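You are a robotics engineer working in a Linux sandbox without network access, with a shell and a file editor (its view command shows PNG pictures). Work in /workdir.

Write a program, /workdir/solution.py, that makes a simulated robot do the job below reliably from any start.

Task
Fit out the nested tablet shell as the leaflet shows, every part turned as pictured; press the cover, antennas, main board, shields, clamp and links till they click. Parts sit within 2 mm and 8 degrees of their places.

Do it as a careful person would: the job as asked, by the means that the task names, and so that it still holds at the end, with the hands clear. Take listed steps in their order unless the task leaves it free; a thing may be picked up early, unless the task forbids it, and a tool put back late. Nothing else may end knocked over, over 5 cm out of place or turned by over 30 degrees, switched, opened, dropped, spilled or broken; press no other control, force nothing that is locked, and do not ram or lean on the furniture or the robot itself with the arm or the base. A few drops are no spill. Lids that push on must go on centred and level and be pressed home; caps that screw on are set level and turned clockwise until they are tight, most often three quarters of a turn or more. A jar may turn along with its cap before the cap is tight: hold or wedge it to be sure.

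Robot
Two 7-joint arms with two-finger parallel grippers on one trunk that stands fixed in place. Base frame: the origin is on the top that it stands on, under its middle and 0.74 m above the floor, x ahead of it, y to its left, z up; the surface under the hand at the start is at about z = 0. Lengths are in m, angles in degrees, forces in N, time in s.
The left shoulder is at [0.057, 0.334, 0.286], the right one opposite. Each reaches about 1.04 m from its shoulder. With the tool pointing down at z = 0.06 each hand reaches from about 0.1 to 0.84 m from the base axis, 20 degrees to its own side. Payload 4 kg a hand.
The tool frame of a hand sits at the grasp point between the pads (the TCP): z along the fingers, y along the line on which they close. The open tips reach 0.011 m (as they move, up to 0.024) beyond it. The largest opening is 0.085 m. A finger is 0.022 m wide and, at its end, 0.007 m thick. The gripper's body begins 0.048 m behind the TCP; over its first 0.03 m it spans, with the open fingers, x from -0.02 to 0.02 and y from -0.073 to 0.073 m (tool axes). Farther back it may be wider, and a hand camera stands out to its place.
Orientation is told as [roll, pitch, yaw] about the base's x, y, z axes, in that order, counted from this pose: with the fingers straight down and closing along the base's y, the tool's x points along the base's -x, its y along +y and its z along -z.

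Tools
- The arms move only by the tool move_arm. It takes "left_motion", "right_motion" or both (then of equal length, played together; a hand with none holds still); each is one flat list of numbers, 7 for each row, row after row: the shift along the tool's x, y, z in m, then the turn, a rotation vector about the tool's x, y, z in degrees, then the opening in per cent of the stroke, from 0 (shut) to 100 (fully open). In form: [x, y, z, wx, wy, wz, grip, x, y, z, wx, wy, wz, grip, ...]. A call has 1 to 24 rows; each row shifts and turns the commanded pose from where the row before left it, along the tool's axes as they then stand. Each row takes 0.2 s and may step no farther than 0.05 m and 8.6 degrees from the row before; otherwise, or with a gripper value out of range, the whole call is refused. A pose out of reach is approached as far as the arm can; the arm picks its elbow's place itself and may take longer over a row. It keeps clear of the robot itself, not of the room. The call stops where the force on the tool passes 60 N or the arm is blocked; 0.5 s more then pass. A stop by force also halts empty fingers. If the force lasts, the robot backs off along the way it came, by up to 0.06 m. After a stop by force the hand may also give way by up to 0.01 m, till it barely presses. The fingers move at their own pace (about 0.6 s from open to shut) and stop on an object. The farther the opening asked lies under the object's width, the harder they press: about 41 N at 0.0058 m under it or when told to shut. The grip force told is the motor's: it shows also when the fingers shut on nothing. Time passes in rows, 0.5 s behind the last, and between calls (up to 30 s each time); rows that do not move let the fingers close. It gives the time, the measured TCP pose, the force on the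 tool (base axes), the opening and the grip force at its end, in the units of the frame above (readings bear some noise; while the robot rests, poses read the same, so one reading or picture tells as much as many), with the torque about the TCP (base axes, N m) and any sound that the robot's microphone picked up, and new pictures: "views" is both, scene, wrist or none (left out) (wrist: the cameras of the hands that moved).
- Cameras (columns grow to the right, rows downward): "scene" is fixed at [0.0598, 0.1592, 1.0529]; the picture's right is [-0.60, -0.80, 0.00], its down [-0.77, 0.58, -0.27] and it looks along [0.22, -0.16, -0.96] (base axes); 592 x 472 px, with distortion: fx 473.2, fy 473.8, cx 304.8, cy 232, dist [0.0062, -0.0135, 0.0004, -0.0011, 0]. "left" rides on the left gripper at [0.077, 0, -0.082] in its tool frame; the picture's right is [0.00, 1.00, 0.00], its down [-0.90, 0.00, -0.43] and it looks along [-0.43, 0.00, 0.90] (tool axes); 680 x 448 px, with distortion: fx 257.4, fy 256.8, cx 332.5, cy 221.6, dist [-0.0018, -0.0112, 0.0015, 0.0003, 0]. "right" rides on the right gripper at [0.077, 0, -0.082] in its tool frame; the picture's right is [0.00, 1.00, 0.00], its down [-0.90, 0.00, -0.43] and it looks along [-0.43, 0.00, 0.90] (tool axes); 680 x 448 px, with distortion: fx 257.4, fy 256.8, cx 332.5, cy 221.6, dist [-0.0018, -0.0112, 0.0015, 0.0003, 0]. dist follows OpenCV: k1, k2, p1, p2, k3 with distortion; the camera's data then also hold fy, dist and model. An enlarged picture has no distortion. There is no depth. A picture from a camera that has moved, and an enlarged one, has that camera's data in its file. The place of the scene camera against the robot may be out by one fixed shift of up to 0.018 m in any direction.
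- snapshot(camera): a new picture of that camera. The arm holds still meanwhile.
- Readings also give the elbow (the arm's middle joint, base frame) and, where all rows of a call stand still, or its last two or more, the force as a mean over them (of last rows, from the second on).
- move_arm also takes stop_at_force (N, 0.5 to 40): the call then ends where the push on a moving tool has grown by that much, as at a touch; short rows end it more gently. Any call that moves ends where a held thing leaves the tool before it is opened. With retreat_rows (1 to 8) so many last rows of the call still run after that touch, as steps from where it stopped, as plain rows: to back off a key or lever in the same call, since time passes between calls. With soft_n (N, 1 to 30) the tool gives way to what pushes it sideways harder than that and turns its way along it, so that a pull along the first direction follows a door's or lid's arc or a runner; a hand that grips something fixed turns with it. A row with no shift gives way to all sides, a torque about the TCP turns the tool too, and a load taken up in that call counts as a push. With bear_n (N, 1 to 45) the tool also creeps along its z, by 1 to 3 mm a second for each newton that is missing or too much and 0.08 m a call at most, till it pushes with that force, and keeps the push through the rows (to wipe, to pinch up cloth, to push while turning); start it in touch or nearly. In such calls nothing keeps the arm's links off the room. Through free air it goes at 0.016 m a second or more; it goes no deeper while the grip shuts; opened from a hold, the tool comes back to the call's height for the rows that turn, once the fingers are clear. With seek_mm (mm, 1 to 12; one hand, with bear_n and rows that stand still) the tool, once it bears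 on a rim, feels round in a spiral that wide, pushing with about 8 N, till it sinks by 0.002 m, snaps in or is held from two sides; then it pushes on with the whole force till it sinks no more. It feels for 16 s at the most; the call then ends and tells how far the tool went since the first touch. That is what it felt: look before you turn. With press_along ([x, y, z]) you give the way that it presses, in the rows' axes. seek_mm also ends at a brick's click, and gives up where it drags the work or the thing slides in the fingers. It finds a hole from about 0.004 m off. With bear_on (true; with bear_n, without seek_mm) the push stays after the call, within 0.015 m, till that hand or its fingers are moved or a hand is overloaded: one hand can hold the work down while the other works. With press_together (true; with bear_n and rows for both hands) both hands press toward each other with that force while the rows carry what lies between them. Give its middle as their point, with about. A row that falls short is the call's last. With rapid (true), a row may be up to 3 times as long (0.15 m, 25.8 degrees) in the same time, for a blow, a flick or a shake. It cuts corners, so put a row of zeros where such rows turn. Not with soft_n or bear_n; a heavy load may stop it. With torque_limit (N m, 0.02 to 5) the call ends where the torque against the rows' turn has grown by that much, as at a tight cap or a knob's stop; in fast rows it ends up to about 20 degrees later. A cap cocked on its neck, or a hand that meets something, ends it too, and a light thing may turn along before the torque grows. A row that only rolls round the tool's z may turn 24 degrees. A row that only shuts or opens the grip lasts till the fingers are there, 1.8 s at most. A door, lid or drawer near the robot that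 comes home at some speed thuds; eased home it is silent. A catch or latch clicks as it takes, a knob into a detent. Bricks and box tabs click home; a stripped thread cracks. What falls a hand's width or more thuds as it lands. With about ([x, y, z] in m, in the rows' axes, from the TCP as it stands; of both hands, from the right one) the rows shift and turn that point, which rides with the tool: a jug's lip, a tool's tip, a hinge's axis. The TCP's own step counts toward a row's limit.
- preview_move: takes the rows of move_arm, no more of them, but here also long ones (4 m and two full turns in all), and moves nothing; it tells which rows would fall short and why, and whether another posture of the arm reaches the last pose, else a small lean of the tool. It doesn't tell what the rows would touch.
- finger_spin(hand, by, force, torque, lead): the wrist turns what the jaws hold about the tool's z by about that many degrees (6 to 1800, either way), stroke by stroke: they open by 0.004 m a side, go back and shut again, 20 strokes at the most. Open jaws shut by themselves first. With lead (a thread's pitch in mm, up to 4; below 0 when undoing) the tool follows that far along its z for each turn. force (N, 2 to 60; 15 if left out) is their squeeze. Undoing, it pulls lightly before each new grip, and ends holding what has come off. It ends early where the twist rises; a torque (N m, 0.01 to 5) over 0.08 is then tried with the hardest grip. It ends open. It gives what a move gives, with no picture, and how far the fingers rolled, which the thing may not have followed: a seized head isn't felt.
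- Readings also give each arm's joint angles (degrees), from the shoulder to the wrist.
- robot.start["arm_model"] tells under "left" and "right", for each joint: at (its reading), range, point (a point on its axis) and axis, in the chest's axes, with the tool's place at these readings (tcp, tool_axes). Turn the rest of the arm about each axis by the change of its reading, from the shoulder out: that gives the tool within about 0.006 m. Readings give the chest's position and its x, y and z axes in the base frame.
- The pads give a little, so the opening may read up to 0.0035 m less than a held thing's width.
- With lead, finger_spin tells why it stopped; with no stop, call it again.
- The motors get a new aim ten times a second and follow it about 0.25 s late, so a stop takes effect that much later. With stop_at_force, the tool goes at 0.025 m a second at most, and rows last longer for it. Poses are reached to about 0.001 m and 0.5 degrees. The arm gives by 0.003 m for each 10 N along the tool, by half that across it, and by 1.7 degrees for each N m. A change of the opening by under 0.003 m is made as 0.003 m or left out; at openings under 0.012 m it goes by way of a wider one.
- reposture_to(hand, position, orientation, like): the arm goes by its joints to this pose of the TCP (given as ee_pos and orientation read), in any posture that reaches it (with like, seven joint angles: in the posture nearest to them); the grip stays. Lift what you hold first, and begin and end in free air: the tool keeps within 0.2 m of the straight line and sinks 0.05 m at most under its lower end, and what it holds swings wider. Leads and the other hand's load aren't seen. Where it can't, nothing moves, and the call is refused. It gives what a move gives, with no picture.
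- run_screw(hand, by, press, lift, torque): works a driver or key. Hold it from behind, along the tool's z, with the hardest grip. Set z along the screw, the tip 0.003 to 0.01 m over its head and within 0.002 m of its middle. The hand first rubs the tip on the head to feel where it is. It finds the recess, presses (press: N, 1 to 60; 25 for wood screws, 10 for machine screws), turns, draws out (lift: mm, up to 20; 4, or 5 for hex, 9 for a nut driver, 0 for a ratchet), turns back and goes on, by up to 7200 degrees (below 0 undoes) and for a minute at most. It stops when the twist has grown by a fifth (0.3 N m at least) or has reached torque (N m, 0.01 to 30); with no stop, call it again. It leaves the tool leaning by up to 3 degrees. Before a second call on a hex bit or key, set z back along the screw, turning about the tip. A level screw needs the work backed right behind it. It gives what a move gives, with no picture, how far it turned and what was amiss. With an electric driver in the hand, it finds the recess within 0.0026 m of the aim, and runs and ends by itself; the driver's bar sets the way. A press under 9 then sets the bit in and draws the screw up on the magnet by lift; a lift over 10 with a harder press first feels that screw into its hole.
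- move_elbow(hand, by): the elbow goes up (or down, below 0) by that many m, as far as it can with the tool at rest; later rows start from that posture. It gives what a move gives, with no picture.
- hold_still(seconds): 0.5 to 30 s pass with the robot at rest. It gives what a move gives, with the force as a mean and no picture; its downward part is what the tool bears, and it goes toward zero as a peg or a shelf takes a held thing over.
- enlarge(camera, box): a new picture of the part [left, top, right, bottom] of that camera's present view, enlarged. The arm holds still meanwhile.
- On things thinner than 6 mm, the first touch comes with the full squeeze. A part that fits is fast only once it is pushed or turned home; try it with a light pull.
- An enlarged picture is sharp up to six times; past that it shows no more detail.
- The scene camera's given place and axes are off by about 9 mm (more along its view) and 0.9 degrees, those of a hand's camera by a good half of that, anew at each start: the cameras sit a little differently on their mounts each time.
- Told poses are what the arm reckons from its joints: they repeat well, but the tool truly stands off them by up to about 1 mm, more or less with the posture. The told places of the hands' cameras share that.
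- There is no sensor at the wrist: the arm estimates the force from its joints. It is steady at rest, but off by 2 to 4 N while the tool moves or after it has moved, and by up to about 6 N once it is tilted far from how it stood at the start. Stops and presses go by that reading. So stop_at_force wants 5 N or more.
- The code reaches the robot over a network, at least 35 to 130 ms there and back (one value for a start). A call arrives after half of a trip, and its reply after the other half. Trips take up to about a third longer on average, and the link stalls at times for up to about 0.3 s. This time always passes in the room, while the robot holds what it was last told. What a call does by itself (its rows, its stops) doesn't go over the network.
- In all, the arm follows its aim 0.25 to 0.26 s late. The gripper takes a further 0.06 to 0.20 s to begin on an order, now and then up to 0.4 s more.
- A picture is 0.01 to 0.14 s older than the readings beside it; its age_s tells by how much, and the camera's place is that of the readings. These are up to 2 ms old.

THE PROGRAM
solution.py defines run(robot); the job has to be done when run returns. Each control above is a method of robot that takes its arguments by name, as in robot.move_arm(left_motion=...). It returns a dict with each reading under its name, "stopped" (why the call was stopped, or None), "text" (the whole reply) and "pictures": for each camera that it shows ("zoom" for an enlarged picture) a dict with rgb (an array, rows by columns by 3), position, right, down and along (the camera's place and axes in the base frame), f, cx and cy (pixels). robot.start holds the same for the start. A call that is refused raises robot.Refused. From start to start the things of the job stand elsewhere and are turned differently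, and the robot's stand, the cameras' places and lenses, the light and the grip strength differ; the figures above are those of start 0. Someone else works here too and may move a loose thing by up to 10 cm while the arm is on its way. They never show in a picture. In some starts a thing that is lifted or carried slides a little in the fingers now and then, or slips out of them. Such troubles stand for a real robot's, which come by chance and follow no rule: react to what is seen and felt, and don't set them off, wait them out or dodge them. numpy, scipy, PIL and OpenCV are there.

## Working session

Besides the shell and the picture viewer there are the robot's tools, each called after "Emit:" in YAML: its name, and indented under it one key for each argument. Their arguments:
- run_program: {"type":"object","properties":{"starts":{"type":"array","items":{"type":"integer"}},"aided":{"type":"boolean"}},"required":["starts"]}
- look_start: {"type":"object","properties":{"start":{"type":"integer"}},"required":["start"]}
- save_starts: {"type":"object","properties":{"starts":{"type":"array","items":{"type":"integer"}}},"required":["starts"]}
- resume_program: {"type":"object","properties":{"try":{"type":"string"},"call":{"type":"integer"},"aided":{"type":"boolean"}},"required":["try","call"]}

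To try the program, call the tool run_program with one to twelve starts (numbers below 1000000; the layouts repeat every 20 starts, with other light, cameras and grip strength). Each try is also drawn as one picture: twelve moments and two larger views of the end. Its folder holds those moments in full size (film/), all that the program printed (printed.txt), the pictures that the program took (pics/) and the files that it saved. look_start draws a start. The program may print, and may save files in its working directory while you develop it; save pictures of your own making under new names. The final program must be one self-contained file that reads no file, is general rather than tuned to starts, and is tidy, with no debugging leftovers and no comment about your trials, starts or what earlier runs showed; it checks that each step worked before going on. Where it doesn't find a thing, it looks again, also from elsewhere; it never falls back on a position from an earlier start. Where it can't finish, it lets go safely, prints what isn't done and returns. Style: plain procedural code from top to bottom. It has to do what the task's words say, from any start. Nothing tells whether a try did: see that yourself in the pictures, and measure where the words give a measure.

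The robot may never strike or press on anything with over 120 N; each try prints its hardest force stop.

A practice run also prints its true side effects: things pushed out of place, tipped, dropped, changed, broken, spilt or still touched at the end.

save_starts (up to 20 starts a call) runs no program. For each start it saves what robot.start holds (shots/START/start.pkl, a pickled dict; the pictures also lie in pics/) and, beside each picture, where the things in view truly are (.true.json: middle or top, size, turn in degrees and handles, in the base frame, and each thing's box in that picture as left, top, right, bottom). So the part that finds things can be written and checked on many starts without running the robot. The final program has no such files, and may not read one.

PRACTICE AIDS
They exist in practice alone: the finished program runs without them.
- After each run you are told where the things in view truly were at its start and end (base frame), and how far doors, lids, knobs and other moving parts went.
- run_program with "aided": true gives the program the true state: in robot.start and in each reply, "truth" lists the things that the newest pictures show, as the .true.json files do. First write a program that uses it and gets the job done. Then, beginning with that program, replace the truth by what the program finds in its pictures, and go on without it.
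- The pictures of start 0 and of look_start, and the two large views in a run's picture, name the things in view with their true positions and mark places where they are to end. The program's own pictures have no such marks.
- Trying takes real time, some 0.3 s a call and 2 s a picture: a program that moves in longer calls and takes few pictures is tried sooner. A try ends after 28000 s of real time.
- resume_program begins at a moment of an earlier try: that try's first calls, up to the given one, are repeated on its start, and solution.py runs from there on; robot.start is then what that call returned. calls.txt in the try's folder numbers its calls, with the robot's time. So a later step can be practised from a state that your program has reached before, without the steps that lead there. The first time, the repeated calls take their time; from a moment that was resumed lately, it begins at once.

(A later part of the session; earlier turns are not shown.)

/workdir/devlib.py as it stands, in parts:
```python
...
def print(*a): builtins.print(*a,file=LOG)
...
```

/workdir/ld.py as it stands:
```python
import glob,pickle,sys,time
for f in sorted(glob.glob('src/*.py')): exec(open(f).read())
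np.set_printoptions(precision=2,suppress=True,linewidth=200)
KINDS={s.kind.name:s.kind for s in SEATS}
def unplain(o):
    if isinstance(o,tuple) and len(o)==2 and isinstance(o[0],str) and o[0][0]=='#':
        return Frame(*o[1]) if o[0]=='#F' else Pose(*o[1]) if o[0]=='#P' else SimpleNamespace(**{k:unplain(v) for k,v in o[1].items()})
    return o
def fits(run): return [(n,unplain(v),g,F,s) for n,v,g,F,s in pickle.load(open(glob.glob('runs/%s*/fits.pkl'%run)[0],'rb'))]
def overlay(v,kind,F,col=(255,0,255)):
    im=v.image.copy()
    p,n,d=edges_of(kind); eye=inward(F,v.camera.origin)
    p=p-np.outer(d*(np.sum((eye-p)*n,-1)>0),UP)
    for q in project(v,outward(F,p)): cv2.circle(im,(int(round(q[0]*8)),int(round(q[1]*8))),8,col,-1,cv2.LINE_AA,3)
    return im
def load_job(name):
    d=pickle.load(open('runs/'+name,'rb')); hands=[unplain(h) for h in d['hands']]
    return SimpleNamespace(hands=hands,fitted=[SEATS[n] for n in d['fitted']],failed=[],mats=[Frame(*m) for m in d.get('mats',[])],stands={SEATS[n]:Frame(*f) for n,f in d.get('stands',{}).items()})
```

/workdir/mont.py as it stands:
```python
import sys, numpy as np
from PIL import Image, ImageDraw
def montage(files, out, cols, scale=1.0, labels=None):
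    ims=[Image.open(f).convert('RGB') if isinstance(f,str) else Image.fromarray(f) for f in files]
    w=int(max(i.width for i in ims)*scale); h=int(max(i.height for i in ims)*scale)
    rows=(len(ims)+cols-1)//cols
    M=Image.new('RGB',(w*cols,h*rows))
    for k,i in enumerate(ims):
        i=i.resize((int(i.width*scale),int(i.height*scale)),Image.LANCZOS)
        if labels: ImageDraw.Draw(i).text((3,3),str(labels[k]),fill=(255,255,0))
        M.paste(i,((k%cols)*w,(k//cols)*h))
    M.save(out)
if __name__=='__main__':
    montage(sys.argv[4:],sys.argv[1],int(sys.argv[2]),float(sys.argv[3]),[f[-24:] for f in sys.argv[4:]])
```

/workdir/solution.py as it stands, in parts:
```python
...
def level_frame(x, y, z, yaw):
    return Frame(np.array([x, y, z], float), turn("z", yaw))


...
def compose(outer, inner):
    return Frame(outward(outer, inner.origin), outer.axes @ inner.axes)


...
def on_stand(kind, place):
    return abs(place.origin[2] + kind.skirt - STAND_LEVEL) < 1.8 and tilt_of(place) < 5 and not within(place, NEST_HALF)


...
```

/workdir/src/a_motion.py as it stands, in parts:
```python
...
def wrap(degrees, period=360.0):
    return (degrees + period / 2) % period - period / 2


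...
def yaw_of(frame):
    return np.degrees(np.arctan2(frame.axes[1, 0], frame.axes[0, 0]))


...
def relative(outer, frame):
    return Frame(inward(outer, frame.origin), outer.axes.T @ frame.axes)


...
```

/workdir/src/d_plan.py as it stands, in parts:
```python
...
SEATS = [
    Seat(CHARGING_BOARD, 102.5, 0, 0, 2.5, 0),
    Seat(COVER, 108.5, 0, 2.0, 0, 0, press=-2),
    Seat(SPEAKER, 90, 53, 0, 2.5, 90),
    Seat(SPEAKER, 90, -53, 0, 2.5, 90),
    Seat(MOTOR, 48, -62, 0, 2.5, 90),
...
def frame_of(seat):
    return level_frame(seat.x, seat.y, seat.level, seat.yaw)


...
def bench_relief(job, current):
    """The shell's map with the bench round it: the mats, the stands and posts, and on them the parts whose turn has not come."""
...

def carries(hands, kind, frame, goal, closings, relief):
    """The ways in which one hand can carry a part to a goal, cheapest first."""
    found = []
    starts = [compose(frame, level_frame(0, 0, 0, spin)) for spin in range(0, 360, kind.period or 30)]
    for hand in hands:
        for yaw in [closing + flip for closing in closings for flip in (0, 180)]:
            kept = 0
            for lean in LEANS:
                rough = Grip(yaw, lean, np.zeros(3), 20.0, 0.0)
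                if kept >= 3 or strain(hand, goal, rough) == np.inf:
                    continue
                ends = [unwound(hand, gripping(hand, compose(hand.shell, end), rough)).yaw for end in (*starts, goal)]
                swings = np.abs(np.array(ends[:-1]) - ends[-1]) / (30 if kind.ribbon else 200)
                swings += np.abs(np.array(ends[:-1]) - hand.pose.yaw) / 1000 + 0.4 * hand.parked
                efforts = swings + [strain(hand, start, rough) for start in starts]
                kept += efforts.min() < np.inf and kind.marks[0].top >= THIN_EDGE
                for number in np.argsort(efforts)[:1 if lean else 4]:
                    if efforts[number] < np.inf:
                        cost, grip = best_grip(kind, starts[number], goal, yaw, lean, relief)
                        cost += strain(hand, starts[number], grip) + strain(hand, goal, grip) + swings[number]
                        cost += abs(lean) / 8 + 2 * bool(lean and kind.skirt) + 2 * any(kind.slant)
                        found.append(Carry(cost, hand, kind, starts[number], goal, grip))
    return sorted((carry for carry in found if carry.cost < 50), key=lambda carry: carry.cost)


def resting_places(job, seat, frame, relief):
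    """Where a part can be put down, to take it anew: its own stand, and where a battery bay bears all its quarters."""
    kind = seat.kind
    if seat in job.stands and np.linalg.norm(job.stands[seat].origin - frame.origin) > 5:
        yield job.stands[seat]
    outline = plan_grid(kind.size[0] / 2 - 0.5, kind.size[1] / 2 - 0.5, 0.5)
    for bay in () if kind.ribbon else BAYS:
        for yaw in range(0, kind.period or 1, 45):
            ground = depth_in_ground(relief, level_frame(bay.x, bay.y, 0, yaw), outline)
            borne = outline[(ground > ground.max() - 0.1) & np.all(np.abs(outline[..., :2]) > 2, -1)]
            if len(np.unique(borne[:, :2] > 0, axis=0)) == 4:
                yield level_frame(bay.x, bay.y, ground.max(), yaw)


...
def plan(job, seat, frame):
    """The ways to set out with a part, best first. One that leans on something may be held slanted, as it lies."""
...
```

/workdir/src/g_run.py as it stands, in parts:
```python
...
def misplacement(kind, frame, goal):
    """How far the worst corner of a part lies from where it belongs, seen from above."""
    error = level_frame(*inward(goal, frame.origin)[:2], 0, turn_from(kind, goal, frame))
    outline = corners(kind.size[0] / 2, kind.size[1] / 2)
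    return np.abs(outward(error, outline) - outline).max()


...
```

View /workdir/v/last.jpg

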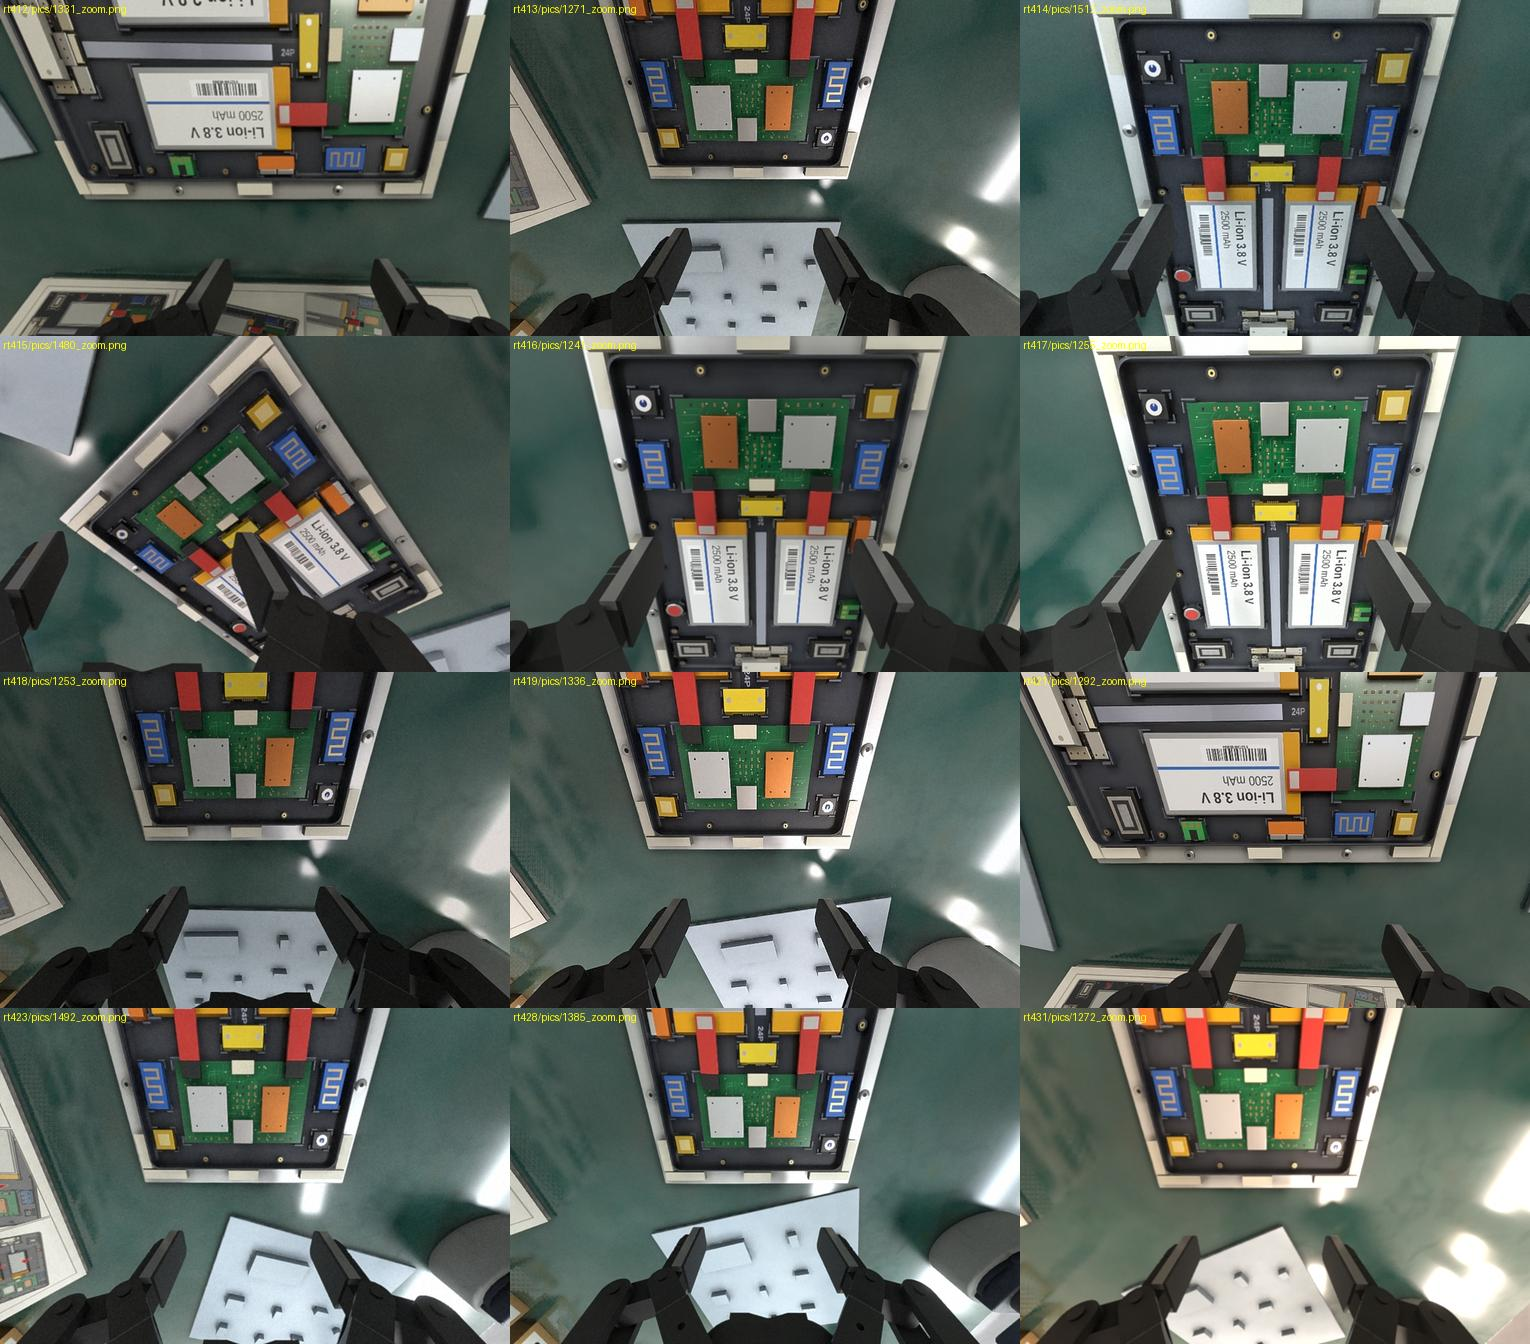

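```bash
cd /workdir && python3 mont.py v/a.jpg 3 0.8 $(for d in runs/068_start412 runs/068_start421; do ls -v $d/pics/*zoom*.png | tail -13 | sed -n '1p;4p;10p'; done)
cat > s76.py <<'E'
exec(open('ld.py').read())
cv2.setNumThreads(1)
W=float(sys.argv[1])
src=open('src/d_plan.py').read(); src=src[src.index('def carries'):src.index('def resting_places')]
src=src.replace("    for hand in hands:\n","    detours = [W * (kind.period == 90 and abs(yaw_of(relative(start, goal))) > 45) for start in starts]\n    for hand in hands:\n")
src=src.replace("/ 1000 + 0.4 * hand.parked","/ 1000 + 0.4 * hand.parked + detours")
exec(src)
seen={}
for f in sorted(glob.glob('runs/*/j00.pkl'))[::-1]:
    lay=int(f.split('start')[1].split('/')[0].split('_')[0])%20
    if lay in seen: continue
    try: job=load_job(f[5:])
    except Exception: continue
    if len(job.stands)<19 or not job.mats: continue
    seen[lay]=job
for lay,job in sorted(seen.items()):
    out='%2d'%lay
    for n in (7,8):
        seat=SEATS[n]; job.fitted=SEATS[:n]; job.relief=bench_relief(job,seat); place=job.stands[seat]; total=0; out+=' |'
        for h in job.hands: h.parked=h.name=='right'
        for _ in range(3):
            c=plan(job,seat,place)[0]; total+=yaw_of(relative(c.start,c.goal)); place=c.goal
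            out+=' %s lean%d drop%.1f c%.1f'%(c.hand.name[0],c.grip.lean,c.grip.drop,c.cost)
            if misplacement(seat.kind,place,frame_of(seat))<1: break
            out+=' REST%.0f'%yaw_of(place)
        out+=' turn %.0f%s'%(wrap(total),' !!' if abs(wrap(total))>45 else '')
    print(out)
E
(timeout 200 python3 s76.py 0 > /tmp/o.txt 2>&1 & timeout 200 python3 s76.py 8 > /tmp/a.txt 2>&1; wait); cat /tmp/o.txt; echo; cat /tmp/a.txt
```

```text
 0 | r lean0 drop1.7 c3.0 turn -17 | r lean0 drop0.7 c1.5 turn -31
 1 | l lean-25 drop3.2 c5.3 turn 1 | l lean-25 drop0.9 c8.7 REST0 l lean0 drop0.7 c0.7 turn -13
 2 | l lean-10 drop2.8 c3.0 turn 18 | l lean-10 drop0.3 c1.9 turn 4
 3 | r lean0 drop1.7 c1.7 turn 28 | l lean0 drop0.7 c0.7 turn 12
 4 | l lean-15 drop3.5 c4.1 turn 19 | l lean-25 drop0.9 c8.7 REST0 l lean0 drop0.7 c0.7 turn 8
 5 | l lean-20 drop4.0 c4.9 turn 17 | r lean-10 drop0.3 c2.8 turn 4
 6 | l lean-10 drop2.8 c3.1 turn 23 | r lean0 drop0.7 c2.2 turn 8
 7 | l lean-10 drop2.8 c2.9 turn 3 | l lean-10 drop0.3 c2.0 turn -13
 8 | l lean0 drop1.7 c1.1 turn -7 | l lean0 drop0.7 c0.7 turn -21
 9 | l lean-15 drop3.5 c4.0 turn -22 | r lean0 drop0.7 c2.0 turn -36
10 | l lean-10 drop2.8 c3.0 turn -3 | l lean-10 drop0.3 c2.1 turn -17
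11 | r lean10 drop1.7 c3.7 turn -110 !! | r lean0 drop0.7 c1.2 turn -33
12 | r lean0 drop1.7 c2.8 turn 14 | r lean0 drop0.7 c1.1 turn -1
13 | l lean-15 drop3.5 c3.9 turn 6 | r lean0 drop0.7 c1.5 turn -7
14 | r lean-10 drop2.8 c4.4 turn -5 | r lean0 drop0.7 c1.2 turn -20
15 | r lean0 drop1.7 c2.8 turn -16 | r lean0 drop0.7 c1.3 turn -30
17 | l lean-10 drop2.8 c3.1 turn 9 | l lean-10 drop0.3 c2.0 turn -6
19 | l lean-30 drop2.5 c5.5 turn -3 | r lean10 drop1.8 c3.4 turn -106 !!

 0 | r lean0 drop1.7 c3.0 turn -17 | r lean0 drop0.7 c1.5 turn -31
 1 | l lean-25 drop3.2 c5.3 turn 1 | l lean-25 drop0.9 c8.7 REST0 l lean0 drop0.7 c0.7 turn -13
 2 | l lean-10 drop2.8 c3.0 turn 18 | l lean-10 drop0.3 c1.9 turn 4
 3 | r lean0 drop1.7 c1.7 turn 28 | l lean0 drop0.7 c0.7 turn 12
 4 | l lean-15 drop3.5 c4.1 turn 19 | l lean-25 drop0.9 c8.7 REST0 l lean0 drop0.7 c0.7 turn 8
 5 | l lean-20 drop4.0 c4.9 turn 17 | r lean-10 drop0.3 c2.8 turn 4
 6 | l lean-10 drop2.8 c3.1 turn 23 | r lean0 drop0.7 c2.2 turn 8
 7 | l lean-10 drop2.8 c2.9 turn 3 | l lean-10 drop0.3 c2.0 turn -13
 8 | l lean0 drop1.7 c1.1 turn -7 | l lean0 drop0.7 c0.7 turn -21
 9 | l lean-15 drop3.5 c4.0 turn -22 | r lean0 drop0.7 c2.0 turn -36
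10 | l lean-10 drop2.8 c3.0 turn -3 | l lean-10 drop0.3 c2.1 turn -17
11 | r lean-10 drop2.8 c4.6 turn -20 | r lean0 drop0.7 c1.2 turn -33
12 | r lean0 drop1.7 c2.8 turn 14 | r lean0 drop0.7 c1.1 turn -1
13 | l lean-15 drop3.5 c3.9 turn 6 | r lean0 drop0.7 c1.5 turn -7
14 | r lean-10 drop2.8 c4.4 turn -5 | r lean0 drop0.7 c1.2 turn -20
15 | r lean0 drop1.7 c2.8 turn -16 | r lean0 drop0.7 c1.3 turn -30
17 | l lean-10 drop2.8 c3.1 turn 9 | l lean-10 drop0.3 c2.0 turn -6
19 | l lean-30 drop2.5 c5.5 turn -3 | r lean-10 drop0.3 c3.1 turn -16
```

View /workdir/v/a.jpg

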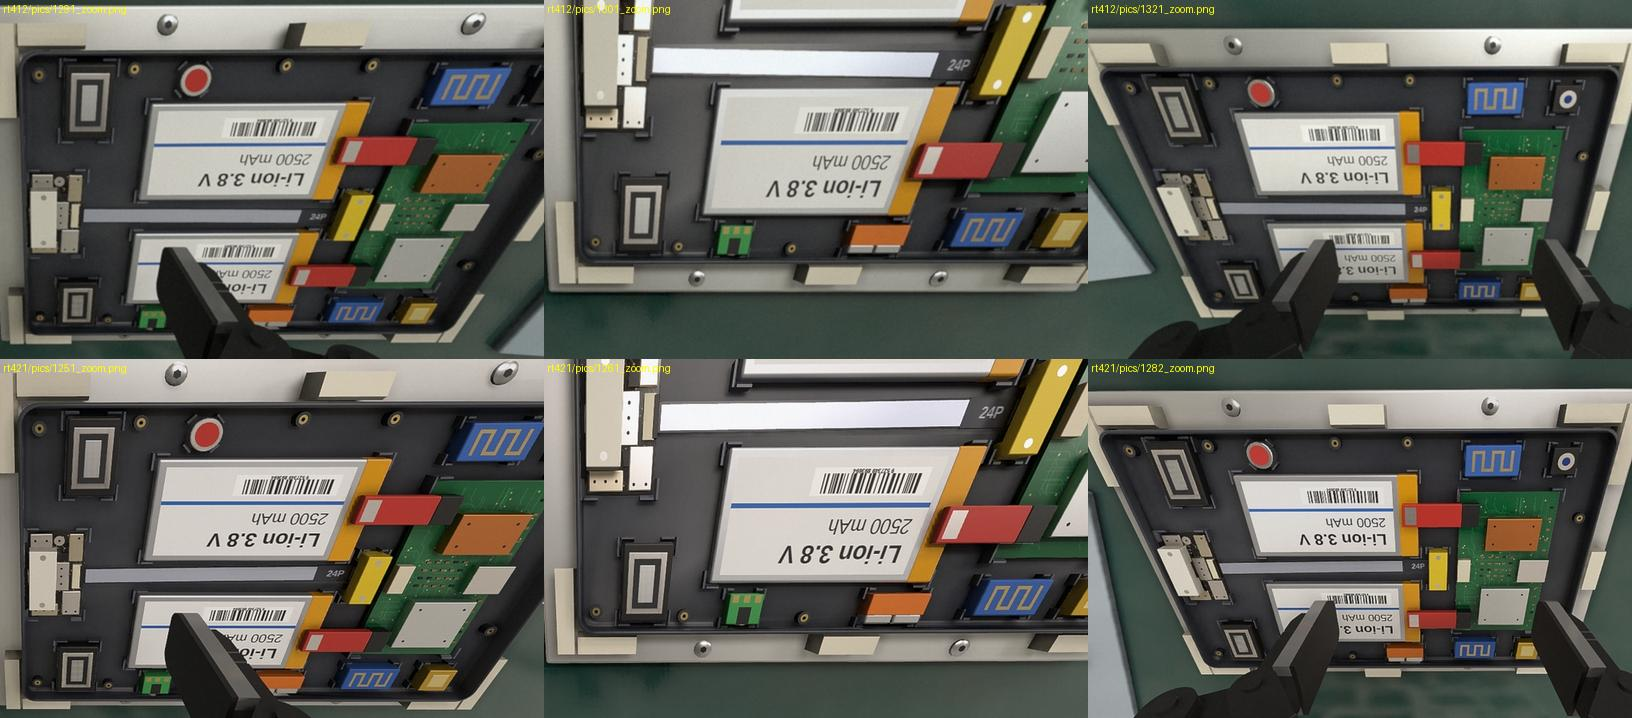

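```bash
cd /workdir && cp solution.py solution_068_backup.txt && python3 - <<'E'
p='src/d_plan.py'; s=open(p).read()
a='''    starts = [compose(frame, level_frame(0, 0, 0, spin)) for spin in range(0, 360, kind.period or 30)]
'''
assert s.count(a)==1
s=s.replace(a,a+'''    detours = [4 * (kind.period == 90 and on_stand(kind, frame) and abs(yaw_of(relative(start, goal))) > 45) for start in starts]
''')
b="/ 1000 + 0.4 * hand.parked"; assert s.count(b)==1
s=s.replace(b,b+" + detours")
c='"""The ways in which one hand can carry a part to a goal, cheapest first."""'; assert s.count(c)==1
s=s.replace(c,'''"""The ways in which one hand can carry a part to a goal, cheapest first.
    A square part leaves its stand by the shortest turn, unless another is much easier."""''')
open(p,'w').write(s)
E
cat src/*.py > solution.py && python3 -c "import solution" && diff solution_068_backup.txt solution.py; sed '/^src=/d;/^exec(src)/d' s76.py > s77.py && timeout 200 python3 s77.py 0 > /tmp/b.txt 2>&1; diff /tmp/a.txt /tmp/b.txt && echo same-plans; md5sum solution.py
```

```text
1074c1074,1075
<     """The ways in which one hand can carry a part to a goal, cheapest first."""
---
>     """The ways in which one hand can carry a part to a goal, cheapest first.
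>     A square part leaves its stand by the shortest turn, unless another is much easier."""
1076a1078
>     detours = [4 * (kind.period == 90 and on_stand(kind, frame) and abs(yaw_of(relative(start, goal))) > 45) for start in starts]
1086c1088
<                 swings += np.abs(np.array(ends[:-1]) - hand.pose.yaw) / 1000 + 0.4 * hand.parked
---
>                 swings += np.abs(np.array(ends[:-1]) - hand.pose.yaw) / 1000 + 0.4 * hand.parked + detours
same-plans
af3fb6a0fb58a0fcc498ff905d197510  solution.py
```

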